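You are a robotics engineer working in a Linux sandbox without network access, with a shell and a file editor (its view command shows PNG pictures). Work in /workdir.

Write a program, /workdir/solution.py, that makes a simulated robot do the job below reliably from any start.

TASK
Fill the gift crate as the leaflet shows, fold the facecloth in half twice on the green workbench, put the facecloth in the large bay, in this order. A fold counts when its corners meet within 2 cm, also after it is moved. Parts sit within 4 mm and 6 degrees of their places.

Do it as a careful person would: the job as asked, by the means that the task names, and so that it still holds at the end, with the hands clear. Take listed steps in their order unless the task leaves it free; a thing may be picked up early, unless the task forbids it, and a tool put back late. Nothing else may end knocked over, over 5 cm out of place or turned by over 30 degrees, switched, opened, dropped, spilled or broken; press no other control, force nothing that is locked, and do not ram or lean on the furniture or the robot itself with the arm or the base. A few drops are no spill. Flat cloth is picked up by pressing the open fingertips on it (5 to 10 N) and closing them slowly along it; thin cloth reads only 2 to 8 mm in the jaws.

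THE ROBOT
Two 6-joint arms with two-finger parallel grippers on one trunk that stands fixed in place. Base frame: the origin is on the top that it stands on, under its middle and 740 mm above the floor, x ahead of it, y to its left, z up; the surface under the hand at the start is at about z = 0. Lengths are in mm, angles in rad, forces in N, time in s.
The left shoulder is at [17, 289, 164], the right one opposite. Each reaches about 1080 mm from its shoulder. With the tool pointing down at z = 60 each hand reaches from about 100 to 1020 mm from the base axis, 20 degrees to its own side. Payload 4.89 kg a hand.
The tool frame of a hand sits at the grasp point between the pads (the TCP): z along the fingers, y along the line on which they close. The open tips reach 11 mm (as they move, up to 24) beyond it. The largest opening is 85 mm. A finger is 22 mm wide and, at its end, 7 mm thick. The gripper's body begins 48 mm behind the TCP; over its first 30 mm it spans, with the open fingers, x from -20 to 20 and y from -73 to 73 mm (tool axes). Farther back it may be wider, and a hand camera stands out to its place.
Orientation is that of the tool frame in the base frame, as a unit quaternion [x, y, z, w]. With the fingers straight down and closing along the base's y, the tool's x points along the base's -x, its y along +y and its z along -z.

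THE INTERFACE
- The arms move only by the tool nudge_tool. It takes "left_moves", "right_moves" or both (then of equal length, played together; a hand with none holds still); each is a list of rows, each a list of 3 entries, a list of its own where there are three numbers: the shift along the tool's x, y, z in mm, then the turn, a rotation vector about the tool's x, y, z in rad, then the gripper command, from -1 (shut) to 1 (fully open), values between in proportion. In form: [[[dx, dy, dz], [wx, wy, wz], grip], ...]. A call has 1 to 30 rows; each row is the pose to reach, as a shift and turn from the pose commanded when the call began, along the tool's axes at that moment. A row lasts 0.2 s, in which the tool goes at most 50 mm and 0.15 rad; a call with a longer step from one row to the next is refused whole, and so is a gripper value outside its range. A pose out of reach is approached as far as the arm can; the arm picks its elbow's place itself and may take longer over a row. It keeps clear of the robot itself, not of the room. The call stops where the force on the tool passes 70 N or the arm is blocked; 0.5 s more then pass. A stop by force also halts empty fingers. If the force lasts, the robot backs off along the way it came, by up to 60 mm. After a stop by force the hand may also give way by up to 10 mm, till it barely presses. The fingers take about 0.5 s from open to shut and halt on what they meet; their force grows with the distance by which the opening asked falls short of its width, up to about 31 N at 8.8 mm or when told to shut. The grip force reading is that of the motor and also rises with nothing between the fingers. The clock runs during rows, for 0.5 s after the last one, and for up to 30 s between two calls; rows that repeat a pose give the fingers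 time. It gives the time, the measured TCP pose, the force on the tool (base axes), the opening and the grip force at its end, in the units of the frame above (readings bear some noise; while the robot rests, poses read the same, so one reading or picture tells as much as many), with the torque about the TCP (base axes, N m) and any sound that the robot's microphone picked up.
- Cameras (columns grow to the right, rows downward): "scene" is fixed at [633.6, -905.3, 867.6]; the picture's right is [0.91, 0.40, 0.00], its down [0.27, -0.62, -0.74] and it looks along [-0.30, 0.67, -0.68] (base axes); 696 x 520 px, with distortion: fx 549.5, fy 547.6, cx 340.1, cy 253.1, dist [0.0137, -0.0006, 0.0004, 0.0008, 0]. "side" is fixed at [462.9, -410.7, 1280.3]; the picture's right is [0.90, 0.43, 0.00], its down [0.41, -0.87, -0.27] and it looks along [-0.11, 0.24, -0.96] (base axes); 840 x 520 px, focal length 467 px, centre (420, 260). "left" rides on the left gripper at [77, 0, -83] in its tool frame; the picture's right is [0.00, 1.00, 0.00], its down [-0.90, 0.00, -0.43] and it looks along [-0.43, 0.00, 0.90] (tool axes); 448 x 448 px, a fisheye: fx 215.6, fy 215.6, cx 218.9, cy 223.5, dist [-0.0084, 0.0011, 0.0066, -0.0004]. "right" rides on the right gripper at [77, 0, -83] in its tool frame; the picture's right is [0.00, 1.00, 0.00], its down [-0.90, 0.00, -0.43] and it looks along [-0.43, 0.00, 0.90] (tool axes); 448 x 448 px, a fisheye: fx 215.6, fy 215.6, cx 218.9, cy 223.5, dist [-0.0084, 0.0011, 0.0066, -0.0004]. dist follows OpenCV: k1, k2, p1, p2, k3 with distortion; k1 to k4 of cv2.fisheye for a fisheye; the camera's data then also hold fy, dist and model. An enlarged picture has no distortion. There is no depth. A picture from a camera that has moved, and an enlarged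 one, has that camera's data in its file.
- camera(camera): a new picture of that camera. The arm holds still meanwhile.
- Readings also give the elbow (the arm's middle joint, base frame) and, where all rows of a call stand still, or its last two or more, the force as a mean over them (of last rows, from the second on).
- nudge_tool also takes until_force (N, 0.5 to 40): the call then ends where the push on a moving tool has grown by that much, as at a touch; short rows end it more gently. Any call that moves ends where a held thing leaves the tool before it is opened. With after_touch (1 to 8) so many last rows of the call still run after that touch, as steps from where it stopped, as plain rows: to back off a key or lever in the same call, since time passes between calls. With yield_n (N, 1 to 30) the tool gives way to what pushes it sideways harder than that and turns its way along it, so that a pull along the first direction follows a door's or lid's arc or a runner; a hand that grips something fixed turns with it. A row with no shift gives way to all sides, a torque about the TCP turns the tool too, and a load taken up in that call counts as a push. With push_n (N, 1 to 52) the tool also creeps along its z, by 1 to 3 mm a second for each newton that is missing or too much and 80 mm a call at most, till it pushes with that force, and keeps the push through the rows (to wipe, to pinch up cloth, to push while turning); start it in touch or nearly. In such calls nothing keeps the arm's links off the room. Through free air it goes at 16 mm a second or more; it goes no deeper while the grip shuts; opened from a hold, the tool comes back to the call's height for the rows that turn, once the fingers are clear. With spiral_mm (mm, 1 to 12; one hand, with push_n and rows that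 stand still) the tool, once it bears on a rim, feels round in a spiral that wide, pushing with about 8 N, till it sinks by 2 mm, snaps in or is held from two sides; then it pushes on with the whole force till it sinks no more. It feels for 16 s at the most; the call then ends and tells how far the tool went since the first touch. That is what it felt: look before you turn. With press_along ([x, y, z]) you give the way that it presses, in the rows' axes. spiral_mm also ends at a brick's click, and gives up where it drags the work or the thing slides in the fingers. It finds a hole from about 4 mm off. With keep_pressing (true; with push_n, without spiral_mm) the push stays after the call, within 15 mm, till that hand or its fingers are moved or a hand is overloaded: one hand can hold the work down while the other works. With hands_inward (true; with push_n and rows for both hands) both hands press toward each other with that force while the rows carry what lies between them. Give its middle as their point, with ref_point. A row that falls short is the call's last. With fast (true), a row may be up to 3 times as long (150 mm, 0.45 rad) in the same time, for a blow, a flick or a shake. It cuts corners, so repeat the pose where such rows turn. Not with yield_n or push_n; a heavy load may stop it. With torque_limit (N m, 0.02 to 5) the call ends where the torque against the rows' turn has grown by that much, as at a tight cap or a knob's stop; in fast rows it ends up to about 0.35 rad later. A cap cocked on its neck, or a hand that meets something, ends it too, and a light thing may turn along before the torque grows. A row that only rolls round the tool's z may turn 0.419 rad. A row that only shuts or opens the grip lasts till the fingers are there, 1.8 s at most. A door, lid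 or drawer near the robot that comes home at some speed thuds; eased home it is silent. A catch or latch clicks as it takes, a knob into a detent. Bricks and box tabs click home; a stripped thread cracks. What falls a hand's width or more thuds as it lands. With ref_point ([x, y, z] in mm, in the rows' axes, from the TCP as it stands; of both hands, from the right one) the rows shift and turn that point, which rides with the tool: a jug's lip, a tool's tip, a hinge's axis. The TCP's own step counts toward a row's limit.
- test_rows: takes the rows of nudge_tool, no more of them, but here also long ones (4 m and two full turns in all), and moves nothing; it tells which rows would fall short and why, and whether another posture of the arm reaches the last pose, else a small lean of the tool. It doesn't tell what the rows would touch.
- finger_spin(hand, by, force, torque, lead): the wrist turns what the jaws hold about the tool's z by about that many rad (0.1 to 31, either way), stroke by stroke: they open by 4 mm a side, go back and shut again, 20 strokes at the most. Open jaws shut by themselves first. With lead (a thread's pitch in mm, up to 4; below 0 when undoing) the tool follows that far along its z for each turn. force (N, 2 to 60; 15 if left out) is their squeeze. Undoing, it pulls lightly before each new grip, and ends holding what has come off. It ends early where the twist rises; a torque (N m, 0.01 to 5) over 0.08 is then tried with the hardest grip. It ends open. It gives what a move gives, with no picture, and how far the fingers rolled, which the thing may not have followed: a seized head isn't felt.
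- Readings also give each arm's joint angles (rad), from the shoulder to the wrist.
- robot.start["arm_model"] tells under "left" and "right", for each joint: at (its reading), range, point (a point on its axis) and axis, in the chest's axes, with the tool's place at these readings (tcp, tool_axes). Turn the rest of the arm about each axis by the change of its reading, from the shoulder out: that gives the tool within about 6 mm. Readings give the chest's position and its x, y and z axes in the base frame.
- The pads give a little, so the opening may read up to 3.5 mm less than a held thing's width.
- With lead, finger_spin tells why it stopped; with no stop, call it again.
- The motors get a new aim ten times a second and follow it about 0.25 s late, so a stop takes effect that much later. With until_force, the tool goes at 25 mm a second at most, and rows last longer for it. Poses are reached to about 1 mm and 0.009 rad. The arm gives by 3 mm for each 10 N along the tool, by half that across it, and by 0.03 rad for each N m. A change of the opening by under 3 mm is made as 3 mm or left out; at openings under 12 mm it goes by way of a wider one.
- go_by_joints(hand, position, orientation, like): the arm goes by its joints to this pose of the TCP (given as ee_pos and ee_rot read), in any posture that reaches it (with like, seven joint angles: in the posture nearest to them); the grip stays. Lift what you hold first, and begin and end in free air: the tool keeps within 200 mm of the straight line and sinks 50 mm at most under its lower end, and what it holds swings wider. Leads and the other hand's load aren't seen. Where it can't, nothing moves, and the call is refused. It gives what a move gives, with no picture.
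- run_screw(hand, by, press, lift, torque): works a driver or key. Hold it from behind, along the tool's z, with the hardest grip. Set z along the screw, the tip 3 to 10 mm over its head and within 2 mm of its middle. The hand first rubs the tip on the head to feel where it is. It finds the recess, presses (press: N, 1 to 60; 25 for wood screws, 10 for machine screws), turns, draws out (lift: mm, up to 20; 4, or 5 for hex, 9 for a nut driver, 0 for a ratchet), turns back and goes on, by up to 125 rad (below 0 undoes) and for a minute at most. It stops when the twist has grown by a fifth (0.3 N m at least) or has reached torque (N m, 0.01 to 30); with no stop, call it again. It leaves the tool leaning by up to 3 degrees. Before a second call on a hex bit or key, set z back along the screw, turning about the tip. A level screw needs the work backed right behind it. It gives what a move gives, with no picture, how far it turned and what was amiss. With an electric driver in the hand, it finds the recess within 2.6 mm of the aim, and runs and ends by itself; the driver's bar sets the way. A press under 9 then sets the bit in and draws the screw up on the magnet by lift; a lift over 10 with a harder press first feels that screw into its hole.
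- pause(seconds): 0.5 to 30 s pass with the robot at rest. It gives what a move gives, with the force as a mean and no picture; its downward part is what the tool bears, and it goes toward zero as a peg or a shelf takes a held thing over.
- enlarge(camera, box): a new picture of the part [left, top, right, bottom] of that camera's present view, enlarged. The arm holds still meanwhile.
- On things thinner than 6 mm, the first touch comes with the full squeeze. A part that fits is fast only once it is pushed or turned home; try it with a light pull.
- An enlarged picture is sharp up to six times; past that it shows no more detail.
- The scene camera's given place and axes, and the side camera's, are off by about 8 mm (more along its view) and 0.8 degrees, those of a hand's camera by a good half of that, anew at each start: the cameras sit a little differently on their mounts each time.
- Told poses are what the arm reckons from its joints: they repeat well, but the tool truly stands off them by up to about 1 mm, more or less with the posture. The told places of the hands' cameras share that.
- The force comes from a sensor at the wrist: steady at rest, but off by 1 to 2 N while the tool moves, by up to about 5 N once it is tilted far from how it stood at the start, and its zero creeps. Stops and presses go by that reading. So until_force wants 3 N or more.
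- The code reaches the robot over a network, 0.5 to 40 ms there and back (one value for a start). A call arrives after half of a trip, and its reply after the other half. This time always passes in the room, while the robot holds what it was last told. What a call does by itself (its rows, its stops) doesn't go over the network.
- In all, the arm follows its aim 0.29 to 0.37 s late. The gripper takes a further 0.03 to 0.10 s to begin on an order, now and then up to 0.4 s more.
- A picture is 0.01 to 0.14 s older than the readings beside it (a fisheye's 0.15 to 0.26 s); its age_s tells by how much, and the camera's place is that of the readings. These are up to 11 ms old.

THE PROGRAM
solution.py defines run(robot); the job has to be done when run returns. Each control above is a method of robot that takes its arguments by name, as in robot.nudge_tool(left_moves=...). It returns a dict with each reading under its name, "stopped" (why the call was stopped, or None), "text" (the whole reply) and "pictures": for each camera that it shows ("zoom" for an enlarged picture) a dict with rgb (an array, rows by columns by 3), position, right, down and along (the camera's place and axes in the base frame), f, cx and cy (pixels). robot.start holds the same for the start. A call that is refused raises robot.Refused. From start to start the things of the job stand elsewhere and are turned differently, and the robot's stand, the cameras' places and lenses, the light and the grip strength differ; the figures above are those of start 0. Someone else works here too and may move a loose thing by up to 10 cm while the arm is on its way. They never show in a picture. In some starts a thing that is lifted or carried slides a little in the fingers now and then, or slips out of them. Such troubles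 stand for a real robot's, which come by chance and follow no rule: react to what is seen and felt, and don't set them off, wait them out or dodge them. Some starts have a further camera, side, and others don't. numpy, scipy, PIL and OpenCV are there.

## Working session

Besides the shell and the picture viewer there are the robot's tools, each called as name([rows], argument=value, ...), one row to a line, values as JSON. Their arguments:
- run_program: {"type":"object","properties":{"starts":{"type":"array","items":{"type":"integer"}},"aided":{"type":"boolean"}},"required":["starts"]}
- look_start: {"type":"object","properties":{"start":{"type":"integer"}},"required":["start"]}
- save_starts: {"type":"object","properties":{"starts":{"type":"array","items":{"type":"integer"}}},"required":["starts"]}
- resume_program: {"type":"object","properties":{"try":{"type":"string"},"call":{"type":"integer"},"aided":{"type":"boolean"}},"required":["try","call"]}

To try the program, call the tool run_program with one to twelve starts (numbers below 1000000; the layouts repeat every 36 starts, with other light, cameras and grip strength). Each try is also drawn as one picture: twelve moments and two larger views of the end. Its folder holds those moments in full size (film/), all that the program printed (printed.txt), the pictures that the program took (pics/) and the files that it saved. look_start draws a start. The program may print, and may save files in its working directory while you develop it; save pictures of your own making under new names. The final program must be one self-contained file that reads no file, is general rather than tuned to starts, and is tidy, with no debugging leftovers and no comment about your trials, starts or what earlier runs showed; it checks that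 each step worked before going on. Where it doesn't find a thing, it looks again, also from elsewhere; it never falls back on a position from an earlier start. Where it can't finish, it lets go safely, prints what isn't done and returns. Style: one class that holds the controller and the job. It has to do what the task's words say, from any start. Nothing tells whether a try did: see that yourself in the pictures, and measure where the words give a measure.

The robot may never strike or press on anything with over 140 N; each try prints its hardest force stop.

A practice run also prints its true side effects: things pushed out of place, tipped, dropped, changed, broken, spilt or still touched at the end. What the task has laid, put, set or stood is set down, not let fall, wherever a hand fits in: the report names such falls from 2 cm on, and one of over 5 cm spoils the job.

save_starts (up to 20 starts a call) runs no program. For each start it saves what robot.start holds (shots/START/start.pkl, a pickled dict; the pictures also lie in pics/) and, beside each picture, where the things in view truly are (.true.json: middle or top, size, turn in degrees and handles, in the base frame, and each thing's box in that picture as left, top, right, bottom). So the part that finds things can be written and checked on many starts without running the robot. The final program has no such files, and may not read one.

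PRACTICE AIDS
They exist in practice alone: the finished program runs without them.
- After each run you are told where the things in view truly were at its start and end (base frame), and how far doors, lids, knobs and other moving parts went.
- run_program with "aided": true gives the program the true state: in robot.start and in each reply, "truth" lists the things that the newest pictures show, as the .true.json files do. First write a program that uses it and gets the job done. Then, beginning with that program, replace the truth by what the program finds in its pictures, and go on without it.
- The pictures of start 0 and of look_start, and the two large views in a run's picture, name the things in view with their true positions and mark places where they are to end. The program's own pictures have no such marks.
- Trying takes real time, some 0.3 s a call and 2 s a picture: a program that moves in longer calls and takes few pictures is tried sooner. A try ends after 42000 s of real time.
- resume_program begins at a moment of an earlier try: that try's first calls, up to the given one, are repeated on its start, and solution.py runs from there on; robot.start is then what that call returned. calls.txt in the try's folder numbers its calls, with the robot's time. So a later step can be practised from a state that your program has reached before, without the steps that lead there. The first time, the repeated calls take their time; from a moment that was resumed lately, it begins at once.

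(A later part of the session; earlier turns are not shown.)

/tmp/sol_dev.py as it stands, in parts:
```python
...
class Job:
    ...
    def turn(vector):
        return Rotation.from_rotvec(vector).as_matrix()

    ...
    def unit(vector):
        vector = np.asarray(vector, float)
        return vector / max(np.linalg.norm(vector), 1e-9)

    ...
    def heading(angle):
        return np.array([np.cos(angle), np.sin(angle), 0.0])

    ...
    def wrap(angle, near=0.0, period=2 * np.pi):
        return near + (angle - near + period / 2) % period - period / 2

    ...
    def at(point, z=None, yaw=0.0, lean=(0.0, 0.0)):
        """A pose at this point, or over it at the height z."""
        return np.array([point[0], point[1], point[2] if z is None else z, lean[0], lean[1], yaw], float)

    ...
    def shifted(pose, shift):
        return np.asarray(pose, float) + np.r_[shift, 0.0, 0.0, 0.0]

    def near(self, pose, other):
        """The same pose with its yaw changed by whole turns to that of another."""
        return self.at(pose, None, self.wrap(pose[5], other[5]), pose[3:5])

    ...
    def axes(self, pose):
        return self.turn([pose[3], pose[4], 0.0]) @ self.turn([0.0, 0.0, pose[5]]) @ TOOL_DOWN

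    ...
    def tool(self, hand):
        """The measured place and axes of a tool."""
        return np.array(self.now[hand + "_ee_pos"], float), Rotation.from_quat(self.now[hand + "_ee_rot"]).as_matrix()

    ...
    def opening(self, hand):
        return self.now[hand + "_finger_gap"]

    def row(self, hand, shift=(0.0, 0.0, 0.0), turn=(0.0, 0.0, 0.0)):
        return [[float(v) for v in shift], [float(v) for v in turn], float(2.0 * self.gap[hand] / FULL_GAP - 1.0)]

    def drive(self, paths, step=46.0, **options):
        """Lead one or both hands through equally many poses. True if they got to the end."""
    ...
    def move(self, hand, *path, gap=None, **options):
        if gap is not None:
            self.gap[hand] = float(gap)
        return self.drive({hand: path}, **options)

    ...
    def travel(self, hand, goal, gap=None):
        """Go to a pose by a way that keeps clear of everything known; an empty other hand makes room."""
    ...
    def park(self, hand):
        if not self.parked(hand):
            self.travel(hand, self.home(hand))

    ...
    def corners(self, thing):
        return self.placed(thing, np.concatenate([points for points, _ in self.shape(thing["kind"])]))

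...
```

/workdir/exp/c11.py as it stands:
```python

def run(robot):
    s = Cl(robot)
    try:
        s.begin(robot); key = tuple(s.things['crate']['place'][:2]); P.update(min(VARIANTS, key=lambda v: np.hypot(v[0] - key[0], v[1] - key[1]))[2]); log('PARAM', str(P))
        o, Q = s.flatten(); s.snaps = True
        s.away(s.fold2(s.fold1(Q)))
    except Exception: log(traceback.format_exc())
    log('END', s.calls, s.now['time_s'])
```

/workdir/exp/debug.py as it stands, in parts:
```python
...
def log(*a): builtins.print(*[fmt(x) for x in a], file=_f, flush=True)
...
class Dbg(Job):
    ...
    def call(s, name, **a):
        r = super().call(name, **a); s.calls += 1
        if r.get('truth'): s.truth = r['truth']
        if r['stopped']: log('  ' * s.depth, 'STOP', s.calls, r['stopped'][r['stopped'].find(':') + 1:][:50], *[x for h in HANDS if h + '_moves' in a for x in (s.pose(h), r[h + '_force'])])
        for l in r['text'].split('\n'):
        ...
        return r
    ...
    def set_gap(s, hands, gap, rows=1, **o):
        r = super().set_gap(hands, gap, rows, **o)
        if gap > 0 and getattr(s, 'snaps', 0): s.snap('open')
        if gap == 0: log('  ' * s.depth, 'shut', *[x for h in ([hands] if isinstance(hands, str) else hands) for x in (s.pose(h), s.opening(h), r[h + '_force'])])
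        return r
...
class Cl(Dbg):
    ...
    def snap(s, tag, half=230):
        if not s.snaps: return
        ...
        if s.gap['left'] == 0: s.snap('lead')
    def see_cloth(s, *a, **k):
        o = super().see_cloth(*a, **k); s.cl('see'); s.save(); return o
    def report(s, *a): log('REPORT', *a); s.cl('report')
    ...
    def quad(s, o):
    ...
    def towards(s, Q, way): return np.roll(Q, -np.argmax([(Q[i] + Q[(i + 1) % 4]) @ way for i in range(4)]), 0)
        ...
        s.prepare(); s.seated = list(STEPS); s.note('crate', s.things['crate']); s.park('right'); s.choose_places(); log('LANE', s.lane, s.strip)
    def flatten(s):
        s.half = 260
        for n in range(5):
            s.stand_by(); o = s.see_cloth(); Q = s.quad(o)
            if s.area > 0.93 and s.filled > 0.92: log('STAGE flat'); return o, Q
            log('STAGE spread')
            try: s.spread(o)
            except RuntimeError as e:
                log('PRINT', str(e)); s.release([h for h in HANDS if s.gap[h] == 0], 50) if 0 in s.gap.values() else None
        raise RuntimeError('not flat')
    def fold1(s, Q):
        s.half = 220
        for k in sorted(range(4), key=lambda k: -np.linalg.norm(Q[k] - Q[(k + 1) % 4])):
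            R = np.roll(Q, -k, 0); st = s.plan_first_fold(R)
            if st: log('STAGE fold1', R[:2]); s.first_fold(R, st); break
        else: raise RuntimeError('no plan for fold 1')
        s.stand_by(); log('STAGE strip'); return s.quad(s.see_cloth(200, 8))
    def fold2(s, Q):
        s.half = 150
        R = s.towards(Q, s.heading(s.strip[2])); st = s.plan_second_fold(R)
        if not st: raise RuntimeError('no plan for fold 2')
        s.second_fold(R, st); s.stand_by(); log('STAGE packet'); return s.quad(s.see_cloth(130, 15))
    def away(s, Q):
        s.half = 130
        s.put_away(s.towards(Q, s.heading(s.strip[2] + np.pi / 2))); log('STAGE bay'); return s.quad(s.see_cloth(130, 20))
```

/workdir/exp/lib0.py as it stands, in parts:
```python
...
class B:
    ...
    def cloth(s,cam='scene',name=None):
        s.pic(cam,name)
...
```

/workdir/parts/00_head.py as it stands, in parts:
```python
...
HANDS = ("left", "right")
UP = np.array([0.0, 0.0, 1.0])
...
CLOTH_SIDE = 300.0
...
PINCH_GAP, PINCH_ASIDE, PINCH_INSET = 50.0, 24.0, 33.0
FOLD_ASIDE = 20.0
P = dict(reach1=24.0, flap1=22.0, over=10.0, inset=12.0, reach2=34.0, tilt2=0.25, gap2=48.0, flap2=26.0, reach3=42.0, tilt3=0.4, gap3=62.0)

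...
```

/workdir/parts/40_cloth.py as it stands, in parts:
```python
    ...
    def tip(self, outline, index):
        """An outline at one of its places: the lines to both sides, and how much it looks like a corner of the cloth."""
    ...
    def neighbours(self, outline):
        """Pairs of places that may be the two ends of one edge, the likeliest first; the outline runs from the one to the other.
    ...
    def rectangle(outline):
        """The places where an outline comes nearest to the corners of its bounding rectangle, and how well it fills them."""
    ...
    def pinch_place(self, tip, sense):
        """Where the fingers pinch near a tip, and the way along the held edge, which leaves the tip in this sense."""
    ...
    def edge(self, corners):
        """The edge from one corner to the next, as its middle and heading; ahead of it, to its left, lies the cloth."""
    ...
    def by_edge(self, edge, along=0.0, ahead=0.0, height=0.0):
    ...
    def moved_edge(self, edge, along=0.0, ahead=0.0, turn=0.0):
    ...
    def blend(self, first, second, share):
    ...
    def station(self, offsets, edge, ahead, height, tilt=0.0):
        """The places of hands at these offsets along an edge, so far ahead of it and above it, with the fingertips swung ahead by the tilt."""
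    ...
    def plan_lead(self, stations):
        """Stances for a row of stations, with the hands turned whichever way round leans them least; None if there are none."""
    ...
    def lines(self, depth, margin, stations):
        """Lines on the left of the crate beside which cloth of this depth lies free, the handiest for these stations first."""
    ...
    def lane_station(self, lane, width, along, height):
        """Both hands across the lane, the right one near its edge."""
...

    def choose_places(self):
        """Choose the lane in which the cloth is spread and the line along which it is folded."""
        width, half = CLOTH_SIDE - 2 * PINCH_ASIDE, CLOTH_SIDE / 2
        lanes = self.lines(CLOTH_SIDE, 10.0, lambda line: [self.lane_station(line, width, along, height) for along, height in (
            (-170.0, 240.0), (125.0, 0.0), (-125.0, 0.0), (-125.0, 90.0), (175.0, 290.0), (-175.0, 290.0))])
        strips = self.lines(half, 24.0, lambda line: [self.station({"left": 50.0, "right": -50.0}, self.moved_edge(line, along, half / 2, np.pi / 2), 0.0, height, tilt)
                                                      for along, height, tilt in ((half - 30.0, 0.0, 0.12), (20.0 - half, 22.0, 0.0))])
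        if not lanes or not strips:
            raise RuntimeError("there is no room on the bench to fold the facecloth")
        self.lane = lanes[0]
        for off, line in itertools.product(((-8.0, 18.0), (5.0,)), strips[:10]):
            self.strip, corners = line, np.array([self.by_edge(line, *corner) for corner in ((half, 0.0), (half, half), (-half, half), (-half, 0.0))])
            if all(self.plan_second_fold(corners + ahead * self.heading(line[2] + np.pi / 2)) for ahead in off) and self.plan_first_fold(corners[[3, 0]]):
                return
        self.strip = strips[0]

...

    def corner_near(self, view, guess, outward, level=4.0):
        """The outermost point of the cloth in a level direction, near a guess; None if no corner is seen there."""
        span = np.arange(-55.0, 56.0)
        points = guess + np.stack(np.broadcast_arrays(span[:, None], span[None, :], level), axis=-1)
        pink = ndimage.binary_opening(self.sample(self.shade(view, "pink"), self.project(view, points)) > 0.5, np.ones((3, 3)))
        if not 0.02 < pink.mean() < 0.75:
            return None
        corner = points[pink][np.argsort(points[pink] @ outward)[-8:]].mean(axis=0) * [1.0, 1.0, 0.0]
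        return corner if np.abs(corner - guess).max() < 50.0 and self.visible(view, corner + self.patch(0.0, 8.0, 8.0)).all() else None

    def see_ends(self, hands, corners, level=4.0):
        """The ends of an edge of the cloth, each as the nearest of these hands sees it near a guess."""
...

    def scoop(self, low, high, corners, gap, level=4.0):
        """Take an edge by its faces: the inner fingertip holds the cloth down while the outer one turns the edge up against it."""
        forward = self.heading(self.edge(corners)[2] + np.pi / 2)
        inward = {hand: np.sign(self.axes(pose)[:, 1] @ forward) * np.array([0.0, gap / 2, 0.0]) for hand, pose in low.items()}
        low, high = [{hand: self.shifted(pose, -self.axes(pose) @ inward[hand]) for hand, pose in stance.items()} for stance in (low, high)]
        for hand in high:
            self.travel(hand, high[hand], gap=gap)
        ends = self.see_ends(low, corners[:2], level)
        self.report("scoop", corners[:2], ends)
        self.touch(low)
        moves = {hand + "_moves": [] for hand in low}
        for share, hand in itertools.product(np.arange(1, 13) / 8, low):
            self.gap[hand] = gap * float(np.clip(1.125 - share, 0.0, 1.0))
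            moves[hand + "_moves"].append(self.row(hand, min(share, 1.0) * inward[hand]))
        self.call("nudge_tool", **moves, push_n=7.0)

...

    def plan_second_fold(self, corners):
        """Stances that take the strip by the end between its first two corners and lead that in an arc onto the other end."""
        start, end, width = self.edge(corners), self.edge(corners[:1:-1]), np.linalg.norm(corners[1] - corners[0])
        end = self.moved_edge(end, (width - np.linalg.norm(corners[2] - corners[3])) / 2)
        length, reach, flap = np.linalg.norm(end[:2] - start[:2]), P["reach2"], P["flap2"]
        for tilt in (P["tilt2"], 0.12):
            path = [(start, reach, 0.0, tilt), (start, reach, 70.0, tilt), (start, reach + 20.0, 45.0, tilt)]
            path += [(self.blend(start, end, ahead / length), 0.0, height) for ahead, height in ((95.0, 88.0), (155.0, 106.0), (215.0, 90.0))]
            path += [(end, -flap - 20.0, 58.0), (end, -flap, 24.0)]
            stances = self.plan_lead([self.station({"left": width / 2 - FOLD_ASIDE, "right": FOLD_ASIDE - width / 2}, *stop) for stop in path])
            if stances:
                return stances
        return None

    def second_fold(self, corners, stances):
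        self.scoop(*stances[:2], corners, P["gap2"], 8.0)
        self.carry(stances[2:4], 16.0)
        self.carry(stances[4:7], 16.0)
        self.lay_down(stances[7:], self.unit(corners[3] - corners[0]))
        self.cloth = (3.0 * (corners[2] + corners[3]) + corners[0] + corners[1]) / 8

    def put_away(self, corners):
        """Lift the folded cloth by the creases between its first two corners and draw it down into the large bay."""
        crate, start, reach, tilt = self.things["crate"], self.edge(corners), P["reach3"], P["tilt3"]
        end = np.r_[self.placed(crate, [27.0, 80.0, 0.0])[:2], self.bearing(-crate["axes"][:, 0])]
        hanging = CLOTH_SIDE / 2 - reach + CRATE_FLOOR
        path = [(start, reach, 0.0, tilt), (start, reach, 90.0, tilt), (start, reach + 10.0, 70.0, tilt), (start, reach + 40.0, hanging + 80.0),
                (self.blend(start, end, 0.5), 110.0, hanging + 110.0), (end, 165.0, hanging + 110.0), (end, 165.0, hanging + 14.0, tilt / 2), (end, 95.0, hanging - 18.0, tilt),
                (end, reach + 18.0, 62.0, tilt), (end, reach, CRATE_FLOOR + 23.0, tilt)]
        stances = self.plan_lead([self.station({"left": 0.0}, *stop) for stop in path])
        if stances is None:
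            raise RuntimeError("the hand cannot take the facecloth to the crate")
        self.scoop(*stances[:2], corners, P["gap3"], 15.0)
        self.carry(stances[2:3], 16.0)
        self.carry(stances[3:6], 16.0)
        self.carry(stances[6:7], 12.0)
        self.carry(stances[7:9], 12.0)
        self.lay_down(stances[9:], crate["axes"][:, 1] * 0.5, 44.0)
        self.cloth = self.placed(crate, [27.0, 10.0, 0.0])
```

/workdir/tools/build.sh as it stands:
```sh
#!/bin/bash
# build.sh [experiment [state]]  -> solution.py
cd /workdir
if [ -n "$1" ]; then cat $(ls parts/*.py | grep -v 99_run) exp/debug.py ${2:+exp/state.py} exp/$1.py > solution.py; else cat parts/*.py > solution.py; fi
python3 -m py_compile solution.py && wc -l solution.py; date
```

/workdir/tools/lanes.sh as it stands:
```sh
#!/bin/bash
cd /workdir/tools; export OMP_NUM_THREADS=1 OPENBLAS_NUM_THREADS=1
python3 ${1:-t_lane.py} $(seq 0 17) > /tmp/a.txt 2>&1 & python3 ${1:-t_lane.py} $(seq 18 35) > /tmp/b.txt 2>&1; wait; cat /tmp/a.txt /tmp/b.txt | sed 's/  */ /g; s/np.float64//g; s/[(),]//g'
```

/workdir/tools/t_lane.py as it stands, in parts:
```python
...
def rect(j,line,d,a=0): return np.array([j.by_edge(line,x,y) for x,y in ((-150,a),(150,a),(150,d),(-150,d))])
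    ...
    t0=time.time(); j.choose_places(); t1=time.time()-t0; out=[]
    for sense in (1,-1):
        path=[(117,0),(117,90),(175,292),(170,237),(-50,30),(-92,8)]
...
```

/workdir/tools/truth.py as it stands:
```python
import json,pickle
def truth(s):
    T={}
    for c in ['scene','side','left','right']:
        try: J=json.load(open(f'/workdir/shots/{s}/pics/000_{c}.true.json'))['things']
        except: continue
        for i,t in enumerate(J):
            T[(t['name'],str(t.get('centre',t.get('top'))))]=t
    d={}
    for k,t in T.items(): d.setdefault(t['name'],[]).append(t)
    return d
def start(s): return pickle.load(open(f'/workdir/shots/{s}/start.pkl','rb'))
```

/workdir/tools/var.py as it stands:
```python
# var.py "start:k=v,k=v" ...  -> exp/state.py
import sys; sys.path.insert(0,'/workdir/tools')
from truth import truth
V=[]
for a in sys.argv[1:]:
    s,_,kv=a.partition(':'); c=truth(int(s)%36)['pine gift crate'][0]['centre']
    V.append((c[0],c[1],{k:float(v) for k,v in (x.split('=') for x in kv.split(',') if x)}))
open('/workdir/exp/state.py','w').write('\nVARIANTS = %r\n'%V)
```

```bash
cd /workdir; cp parts/40_cloth.py exp/40_cloth_ctx7.txt; python3 - <<'E'
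import re
p='parts/40_cloth.py'; t=open(p).read()
a=t.index('    def choose_places(self):'); 
new='''    def spread_path(self, lane, width):
        """Stations that hang the cloth over the near end of the lane and draw it down along that."""
        length = CLOTH_SIDE - PINCH_INSET - PINCH_GAP / 2
        path = ((-CLOTH_SIDE / 2 - 25.0, length + 50.0), (-CLOTH_SIDE / 2 - 20.0, length - 5.0), (50.0, 30.0), (length - CLOTH_SIDE / 2, 10.0))
        return [self.lane_station(lane, width, along, height) for along, height in path]

    def choose_places(self):
        """Choose the lane in which the cloth is spread and the line along which it is folded."""
        width, half = CLOTH_SIDE - 2 * PINCH_ASIDE, CLOTH_SIDE / 2
        lanes = self.lines(CLOTH_SIDE, 10.0, lambda line: self.spread_path(line, width)[::-1] + [
            self.lane_station(line, width, FOLD_INSET - half - 10.0, height) for height in (0.0, 90.0)])
        strips = self.lines(half, 24.0, lambda line: [self.station({"left": 50.0, "right": -50.0}, self.moved_edge(line, along, half / 2, np.pi / 2), 0.0, height, tilt)
                                                      for along, height, tilt in ((half - 30.0, 0.0, 0.12), (20.0 - half, 22.0, 0.0))])
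        if not lanes or not strips:
            raise RuntimeError("there is no room on the bench to fold the facecloth")
        self.lane = lanes[0]
        hem = [self.by_edge(self.lane, -half, ahead) for ahead in (CLOTH_SIDE, 0.0)]
        for off, line in itertools.product(((-8.0, 18.0), (5.0,)), strips[:10]):
            self.strip, corners = line, np.array([self.by_edge(line, *corner) for corner in ((half, 0.0), (half, half), (-half, half), (-half, 0.0))])
            if all(self.plan_second_fold(corners + ahead * self.heading(line[2] + np.pi / 2)) for ahead in off) and self.plan_first_fold(hem):
                return
        self.strip = strips[0]

    def lead(self, stances, step=22.0):
        paths = {hand: [self.pose(hand)] for hand in stances[0]}
        for stance, (hand, path) in itertools.product(stances, paths.items()):
            path.append(self.near(stance[hand], path[-1]))
        if not self.drive({hand: path[1:] for hand, path in paths.items()}, step=step):
            raise RuntimeError(f"the arms were stopped: {self.now['stopped']}")

    def carry(self, stances, step=22.0):
        self.lead(stances, step)
        if any(self.opening(hand) < 1.0 for hand in stances[0]):
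            raise RuntimeError("the fingers do not hold the facecloth")

    def moved(self, stance, shift):
        return {hand: self.shifted(pose, shift) for hand, pose in stance.items()}

    def come_over(self, high, gap):
        for hand in high:
            self.travel(hand, high[hand], gap=gap)

    def touch(self, low):
        """Bring the open fingertips down on the cloth."""
        self.lead([self.moved(low, UP * 30.0)], 30.0)
        for hand, pose in low.items():
            self.move(hand, self.near(self.shifted(pose, -UP * 12.0), self.pose(hand)), step=4.0, until_force=4.0)

    def pinch(self, low):
        """Press the open fingertips on the cloth and shut them slowly."""
        self.touch(low)
        self.set_gap(list(low), 0.0, rows=5, push_n=7.0)

    def work_jaws(self, hands, gap, still, push):
        """Open or shut the fingers slowly while they press on the cloth; the finger on one side stays where it is."""
        moves, first = {hand + "_moves": [] for hand in hands}, dict(self.gap)
        for share, hand in itertools.product(np.arange(-3, 13) / 8, hands):
            self.gap[hand] = first[hand] + (gap - first[hand]) * float(np.clip(share - 0.125, 0.0, 1.0))
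            shift = np.sign(self.tool(hand)[1][:, 1] @ still) * (first[hand] - gap) / 2
            moves[hand + "_moves"].append(self.row(hand, (0.0, np.clip(share, 0.0, 1.0) * shift, 0.0)))
        if self.call("nudge_tool", **moves, push_n=push)["stopped"]:
            self.set_gap(hands, gap, rows=2)

    def rise(self, hands):
        self.lead([{hand: self.shifted(self.pose(hand), UP * rise) for hand in hands} for rise in (30.0, 110.0)], 25.0)

    def stand_by(self):
        """Take the right arm out of the view of the cloth."""
        self.park("right")

    def spread(self, outline):
        """Lift the cloth by what seems an edge, pull that straight, and draw the cloth down in the lane."""
        across = self.heading(self.lane[2] + np.pi / 2)
        for first, second in self.neighbours(outline)[:4]:
            places = (self.pinch_place(first, 1), self.pinch_place(second, -1))
            width = np.linalg.norm(places[0][0] - places[1][0])
            grips = dict(zip(HANDS[::-1 if (places[1][0] - places[0][0]) @ across > 0.0 else 1], places))
            start = [{hand: (grips[hand][0] + UP * height, grips[hand][1], np.zeros(2)) for hand in HANDS} for height in (0.0, 90.0)]
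            stances = self.plan_lead(start + self.spread_path(self.lane, width))
            if stances:
                break
        else:
            raise RuntimeError("the hands cannot both reach the facecloth")
        self.come_over(stances[1], PINCH_GAP)
        self.pinch(stances[0])
        self.carry(stances[1:2])
        self.carry(stances[2:3])
        pose = self.pose("left")
        self.move("left", self.shifted(pose, (380.0 - width) * across), step=5.0, until_force=4.0)
        wider = self.pose("left")[:3] - pose[:3] - 6.0 * across
        self.lead([dict(stance, left=self.shifted(stance["left"], wider)) for stance in stances[2:]])
        self.set_gap(HANDS, PINCH_GAP + 8.0, rows=4)
        self.rise(HANDS)
        self.cloth = self.by_edge(self.lane, 0.0, CLOTH_SIDE / 2)

'''
b=t.index('    def corner_near(')
c=t.index('    def scoop(')
new2='''    def home_in(self, stance, corners, level=4.0):
        """A stance at an edge, set right by where the hands over it see its ends."""
        ends = self.see_ends(stance, corners[:2], level)
        self.report("ends", corners[:2], ends)
        errors = [np.zeros(3) if end is None else end - corner for end, corner in zip(ends, corners)]
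        if all(end is None for end in ends) or np.linalg.norm(errors, axis=1).max() > 20.0:
            raise RuntimeError("the facecloth does not lie as it did")
        nearest = {hand: cdist([pose[:3]], corners[:2]).argmin() for hand, pose in stance.items()}
        return {hand: self.shifted(pose, errors[nearest[hand]] * (len(stance) > 1)) for hand, pose in stance.items()}

    def scoop(self, low, high, corners, gap, push, level):
        """Take an edge by its faces: the inner fingertip holds the cloth down while the outer one turns the edge up against it."""
        forward = self.heading(self.edge(corners)[2] + np.pi / 2)
        low, high = [{hand: self.shifted(pose, -self.axes(pose)[:, 1] * np.copysign(gap / 2, self.axes(pose)[:, 1] @ forward))
                      for hand, pose in stance.items()} for stance in (low, high)]
        self.come_over(high, gap)
        self.touch(self.home_in(low, corners, level))
        self.work_jaws(list(low), 0.0, forward, push)

    def lay_down(self, stances, way, gap=34.0):
        """Set a held edge down, open the fingers and draw them off in the way that the edge is to fall."""
        self.carry(stances, 12.0)
        self.set_gap(list(stances[0]), gap, rows=3)
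        self.lead([{hand: self.shifted(self.pose(hand), out * way + rise * UP) for hand in stances[0]} for out, rise in ((22.0, 14.0), (26.0, 90.0))], 16.0)

    def plan_first_fold(self, corners):
        """Stances that take the cloth by the edge between two corners and hang it over the line for folding."""
        start, hem, hanging = self.edge(corners), self.strip, CLOTH_SIDE - FOLD_INSET - PINCH_GAP / 2 + 5.0
        taken, taut = ({"left": -half, "right": half} for half in (np.linalg.norm(corners[1] - corners[0]) / 2 - PINCH_ASIDE, CLOTH_SIDE / 2 - PINCH_ASIDE - 2.0))
        path = [(start, FOLD_INSET, 0.0), (start, FOLD_INSET, 90.0), (self.blend(start, hem, 0.33), 20.0, 170.0), (self.blend(start, hem, 0.67), 0.0, 245.0)]
        down = [(-15.0, hanging + 55.0), (-20.0, hanging + 6.0), (80.0, hanging - 38.0), (125.0, hanging - 90.0), (130.0, 92.0), (FOLD_INSET + 22.0, 0.0)]
        return self.plan_lead([self.station(taken, *stop) for stop in path] + [self.station(taut, hem, *stop) for stop in down])

    def first_fold(self, corners, stances):
        """Lift the cloth by an edge, lay its far half down, bring the edge back over that and smooth the pinched pleats out."""
        self.come_over(stances[1], PINCH_GAP)
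        self.pinch(self.home_in(stances[0], corners))
        self.carry(stances[1:2])
        self.carry(stances[2:5])
        self.carry(stances[5:9], 16.0)
        planned = np.array([self.by_edge(self.strip, along) for along in (-CLOTH_SIDE / 2, CLOTH_SIDE / 2)])
        ends = self.see_ends(HANDS, planned)
        self.report("hem", planned, ends)
        if any(end is None for end in ends):
            ends = planned
        hem, length = self.edge(ends), np.linalg.norm(ends[1] - ends[0])
        spare = min(length + P["over"] - P["inset"] - CLOTH_SIDE + 4.0, 0.0)
        shifts = {"left": -(P["over"] + P["inset"] + spare) / 2, "right": -(P["over"] + P["inset"] - spare) / 2}
        swing, ahead = self.wrap(hem[2] - self.strip[2]), self.heading(hem[2] + np.pi / 2)
        last = {hand: self.at(self.by_edge(hem, shifts[hand], P["short1"]) + self.turn(UP * swing) @ (pose[:3] - self.by_edge(self.strip)), None, pose[5] + swing, pose[3:5])
                for hand, pose in stances[-1].items()}
        self.carry([self.moved(last, way * ahead + height * UP) for way, height in ((22.0, 72.0), (-15.0, 54.0), (-16.0, 36.0), (-6.0, 26.0), (0.0, 15.0))], 12.0)
        self.work_jaws(HANDS, PINCH_GAP + 2.0, ahead, P["push1"])
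        self.rise(HANDS)
        self.cloth = self.by_edge(hem, 0.0, CLOTH_SIDE / 4)

'''
d=t.index('    def plan_second_fold(')
rest=t[d:]
rest=rest.replace('self.scoop(*stances[:2], corners, P["gap2"], 8.0)','self.scoop(*stances[:2], corners, P["gap2"], P["push2"], 8.0)').replace('self.scoop(*stances[:2], corners, P["gap3"], 15.0)','self.scoop(*stances[:2], corners, P["gap3"], P["push3"], 15.0)')
rest=rest.replace("by the creases between its first two corners","by the crease between its first two corners")
open(p,'w').write(t[:a]+new+t[b:c]+new2+rest)
p='parts/00_head.py'; t=open(p).read()
t=re.sub(r'FOLD_ASIDE = 20.0\nP = .*','FOLD_ASIDE, FOLD_INSET = 20.0, 46.0\nP = dict(short1=0.0, push1=4.0, over=4.0, inset=15.0, reach2=32.0, tilt2=0.25, gap2=48.0, push2=7.0, flap2=26.0, reach3=62.0, tilt3=0.26, gap3=78.0, push3=16.0)',t)
open(p,'w').write(t)
p='exp/debug.py'; t=open(p).read()
a=t.index("    def flatten(s):"); b=t.index("    def fold2(s, Q):")
t=t[:a]+'''    def flatten(s):
        s.half = 260
        for n in range(5):
            s.stand_by(); o = s.see_cloth(); Q = s.quad(o); idx = s.rectangle(o)[0]
            k = np.argmin([(Q[i] + Q[(i + 1) % 4]) @ s.heading(s.lane[2]) for i in range(4)]); idx = np.roll(idx, -k); R = o[idx]
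            tips = [s.tip(o, i) for i in idx[:2]]; L = np.linalg.norm(R[1] - R[0]); hem = o[(idx[0] + np.arange((idx[1] - idx[0]) % len(o))) % len(o)]
            log('HEM', L, [t['merit'] for t in tips], np.abs((hem - R[0]) @ np.cross(UP, s.unit(R[1] - R[0]))).max())
            if s.area > 0.8 and L > 284 and min(t['merit'] for t in tips) > -0.7:
                st = s.plan_first_fold(R)
                if st: log('STAGE flat'); return R, st
                log('PRINT no plan 1')
            log('STAGE spread')
            try: s.spread(o)
            except RuntimeError as e:
                log('PRINT', str(e)); H = [h for h in HANDS if s.gap[h] == 0]
                if H: s.set_gap(H, 50); s.rise(H)
        raise RuntimeError('not flat')
    def fold1(s, R, st):
        s.half = 200; log('STAGE fold1', R[:2]); s.first_fold(R, st)
        s.stand_by(); log('STAGE strip'); return s.quad(s.see_cloth(200, 8))
'''+t[b:]
t=t.replace("s.put_away(s.towards(Q, s.heading(s.strip[2] + np.pi / 2)))","s.put_away(s.towards(Q, s.heading(s.strip[2])))")
t=t.replace("    def see_cloth(s, *a, **k):","    def work_jaws(s, hands, *a):\n        super().work_jaws(hands, *a); log('  jaws', s.calls, *[x for h in hands for x in (s.pose(h), s.now[h + '_force'], s.opening(h))]); s.snap('jaws')\n    def see_cloth(s, *a, **k):")
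t=t.replace("if gap > 0 and getattr(s, 'snaps', 0): s.snap('open')","if gap > 0 and getattr(s, 'snaps', 0) and rows > 2: s.snap('open')")
open(p,'w').write(t)
p='exp/c11.py'; t=open(p).read()
t=t.replace("o, Q = s.flatten(); s.snaps = True","R, st = s.flatten(); s.snaps = True").replace("s.fold1(Q)","s.fold1(R, st)")
open(p,'w').write(t)
p='tools/t_lane.py'; t=open(p).read()
a=t.index("    for sense in (1,-1):"); b=t.index("    f2=[")
t=t[:a]+'''    for a in (-117,117):
        out.append(int(bool(j.plan_lead([j.lane_station(j.lane,252,a,h) for h in (0,90)]+j.spread_path(j.lane,252)))))
    F=rect(j,j.lane,300); f1=[int(bool(j.plan_first_fold(np.roll(F,1,0)+a*j.heading(j.lane[2])))) for a in (-25,0,25)]
    c=j.things['crate']['place']; out.append(int(j.lane[1]-c[1]))
'''+t[b:]
open(p,'w').write(t)
E
sed -n '/def put_away/,$p' parts/40_cloth.py; cat tools/dev.py | head -30; tools/build.sh; tools/lanes.sh
```

```text
    def put_away(self, corners):
        """Lift the folded cloth by the crease between its first two corners and draw it down into the large bay."""
        crate, start, reach, tilt = self.things["crate"], self.edge(corners), P["reach3"], P["tilt3"]
        end = np.r_[self.placed(crate, [27.0, 80.0, 0.0])[:2], self.bearing(-crate["axes"][:, 0])]
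        hanging = CLOTH_SIDE / 2 - reach + CRATE_FLOOR
        path = [(start, reach, 0.0, tilt), (start, reach, 90.0, tilt), (start, reach + 10.0, 70.0, tilt), (start, reach + 40.0, hanging + 80.0),
                (self.blend(start, end, 0.5), 110.0, hanging + 110.0), (end, 165.0, hanging + 110.0), (end, 165.0, hanging + 14.0, tilt / 2), (end, 95.0, hanging - 18.0, tilt),
                (end, reach + 18.0, 62.0, tilt), (end, reach, CRATE_FLOOR + 23.0, tilt)]
        stances = self.plan_lead([self.station({"left": 0.0}, *stop) for stop in path])
        if stances is None:
            raise RuntimeError("the hand cannot take the facecloth to the crate")
        self.scoop(*stances[:2], corners, P["gap3"], P["push3"], 15.0)
        self.carry(stances[2:3], 16.0)
        self.carry(stances[3:6], 16.0)
        self.carry(stances[6:7], 12.0)
        self.carry(stances[7:9], 12.0)
        self.lay_down(stances[9:], crate["axes"][:, 1] * 0.5, 44.0)
        self.cloth = self.placed(crate, [27.0, 10.0, 0.0])
import sys,pickle,glob,types,numpy as np,cv2
sys.path.insert(0,'/workdir/tools')
from truth import *
from mont import montage
np.set_printoptions(precision=2,suppress=True,linewidth=170)
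def load():
    src=''.join(open(f).read() for f in sorted(glob.glob('/workdir/parts/*.py')))
    m=types.ModuleType('sol'); open('/tmp/sol_dev.py','w').write(src); exec(compile(src,'/tmp/sol_dev.py','exec'),m.__dict__); return m
S=load()
class Fake:
    def __init__(s,n): s.start=start(n)
def job(n=0): return S.Job(Fake(n))
def views(run): return [pickle.load(open(f,'rb')) for f in sorted(glob.glob(run+'/v*.pkl'))]
def bgr(v): return np.ascontiguousarray(v['rgb'][:,:,::-1])
def tr(v,name):
    T=v['truth']['things'] if isinstance(v['truth'],dict) else v['truth']
    return [t for t in T if t['name']==name]
def tthing(j,t):
    n=t['name']; a=np.radians(t['yaw']); c=np.array(t['centre'],float); Rz=lambda a:j.turn([0,0,a])
    if 'crate' in n: return j.thing('crate',c*[1,1,0],Rz(a-np.pi/2))
    if 'leaflet' in n: return j.thing('leaflet',c*[1,1,0],Rz(a-np.pi/2))
    if 'divider' in n: return j.thing(n.split()[0],c,Rz(a)@j.turn([np.radians(t['tilt']) if t['tilt']>30 else 0,0,0]))
    return j.thing(n.split()[0],c,np.eye(3))
def draw(j,v,things,im=None,k=1):
    im=cv2.resize(bgr(v),None,fx=k,fy=k,interpolation=cv2.INTER_CUBIC) if im is None else im
    for t in things:
        for P,c in j.shape(t['kind']):
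            own,n=j.silhouette(v,t,P)
            for p in j.project(v,j.placed(t,own)): cv2.circle(im,tuple(((p+.5)*k*16-8).astype(int).tolist()),12,(0,0,255) if t['support']>0.5 else (255,0,255),-1,cv2.LINE_AA,4)
    return im
1861 solution.py
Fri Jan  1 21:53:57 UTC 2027
0 [460. 130. 0.] [420. 215. -0.6] spread [1 1 180] f1 [1 1 1] f2 [0.29 0.29 0.29 0.29] 9
1 [460. 241. -0.4] [420. 246. -0.4] spread [1 1 235] f1 [1 1 1] f2 [0.29 0.29 0.39 0.19] 12
2 [420. 149. -0.2] [400. 184. -0.4] spread [1 1 180] f1 [1 1 1] f2 [0.19 0.19 0.19 0.19] 9
3 [480. 91. -0.2] [440. 181. -0.8] spread [1 1 200] f1 [1 1 1] f2 [0.25 0.25 0.29 0.29] 12
4 [480. 258. -0.2] [460. 293. -0.4] spread [1 1 200] f1 [0 0 0] f2 [0.19 0.32 0.51 0.47] 62
8 [440. 149. 0.] [420. 199. -0.4] spread [1 1 185] f1 [1 1 1] f2 [0.29 0.29 0.29 0.29] 11
9 [440. 207. -0.2] [420. 212. -0.2] spread [1 1 205] f1 [1 1 1] f2 [0.29 0.29 0.29 0.39] 8
10 [420. 241. -0.6] [400. 266. -0.8] spread [1 0 245] f1 [1 1 1] f2 [None 0.25 0.19 0.19] 14
11 [400. 117. -0.2] [400. 117. -0.2] spread [1 1 210] f1 [1 1 1] f2 [0.29 0.29 0.29 0.29] 9
12 [420. 168. -0.2] [420. 228. -0.6] spread [1 1 205] f1 [1 1 1] f2 [0.29 0.29 0.29 0.29] 8
14 [420. 164. -0.2] [420. 224. -0.6] spread [1 1 205] f1 [1 1 1] f2 [0.29 0.29 0.29 0.29] 8
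15 [500. 191. 0.] [440. 221. -0.2] spread [1 1 175] f1 [1 1 1] f2 [0.29 0.29 0.29 0.29] 11
16 [460. 178. 0.] [440. 213. -0.4] spread [1 1 200] f1 [1 1 1] f2 [0.29 0.29 0.29 0.29] 13
17 [420. 93. -0.4] [420. 93. -0.4] spread [1 1 235] f1 [1 1 1] f2 [0.29 0.29 0.29 0.29] 11
18 [500. 187. 0.] [460. 217. -0.2] spread [1 1 180] f1 [1 1 1] f2 [0.29 0.29 0.29 0.29] 12
19 [460. 213. -0.2] [480. 208. -0.2] spread [1 1 220] f1 [1 1 1] f2 [0.29 0.29 0.29 0.29] 13
22 [460. 130. 0.] [420. 175. -0.4] spread [1 1 190] f1 [1 1 1] f2 [0.29 0.29 0.29 0.29] 13
23 [460. 210. 0.] [420. 230. -0.2] spread [1 1 170] f1 [1 1 1] f2 [0.29 0.39 0.39 0.19] 9
24 [480. 160. 0.] [480. 160. 0.] spread [1 1 170] f1 [1 1 1] f2 [0.29 0.29 0.29 0.29] 13
25 [420. 156. -0.2] [420. 231. -0.6] spread [1 1 200] f1 [1 1 1] f2 [0.29 0.29 0.29 0.29] 9
26 [500. 110. -0.2] [480. 145. -0.4] spread [1 1 205] f1 [1 1 1] f2 [0.29 0.29 0.29 0.29] 12
28 [480. 190. -0.2] [440. 225. -0.4] spread [1 1 200] f1 [1 1 1] f2 [0.29 0.29 0.29 0.39] 11
29 [420. 112. -0.2] [420. 112. -0.2] spread [1 1 200] f1 [1 1 1] f2 [0.29 0.29 0.29 0.29] 12
30 [420. 95. -0.2] [400. 140. -0.4] spread [1 1 205] f1 [1 1 1] f2 [0.29 0.29 0.29 0.29] 9
31 [460. 196. -0.2] [440. 231. -0.4] spread [1 1 185] f1 [1 1 1] f2 [0.19 0.19 0.19 0.32] 11
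33 [420. 120. -0.2] [440. 120. -0.2] spread [1 1 205] f1 [1 1 1] f2 [0.29 0.29 0.29 0.29] 11
34 [460. 184. -0.2] [480. 184. -0.2] spread [1 1 200] f1 [1 1 1] f2 [0.29 0.29 0.29 0.29] 11
35 [480. 166. 0.] [440. 201. -0.2] spread [1 1 170] f1 [1 1 1] f2 [0.29 0.29 0.29 0.29] 11
```

```bash
cd /workdir; python3 tools/var.py 0 1 2:push1=3 3:push1=6 8:reach2=28,tilt2=0.12 9:reach2=40,gap2=56 12:push2=12 15:reach2=44,gap2=60,push2=12; tools/build.sh c11 state; cd tools; timeout 300 python3 t_f6.py 1 4 2>&1 | tail -20
```

```text
2002 solution.py
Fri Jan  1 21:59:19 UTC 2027
4 [460.  293.   -0.4] [554.  58.   0.] [235.  39.   0.]
(0, 0) R R R 05 02 00 03 05 06 R False
(0, 1) R R R 05 02 00 03 05 06 R False
(1, 0) R R R 05 02 00 03 05 06 R False
(1, 1) R R R 25 02 00 03 05 06 R False
   0 right ['-1000:[]', '-1000:[]']
   1 right ['-1000:[]', '-1000:[]']
   2 right ['-1000:[]', '-1000:[]']
   9 right ["-13:['leaflet']", "-13:['leaflet']"]
```

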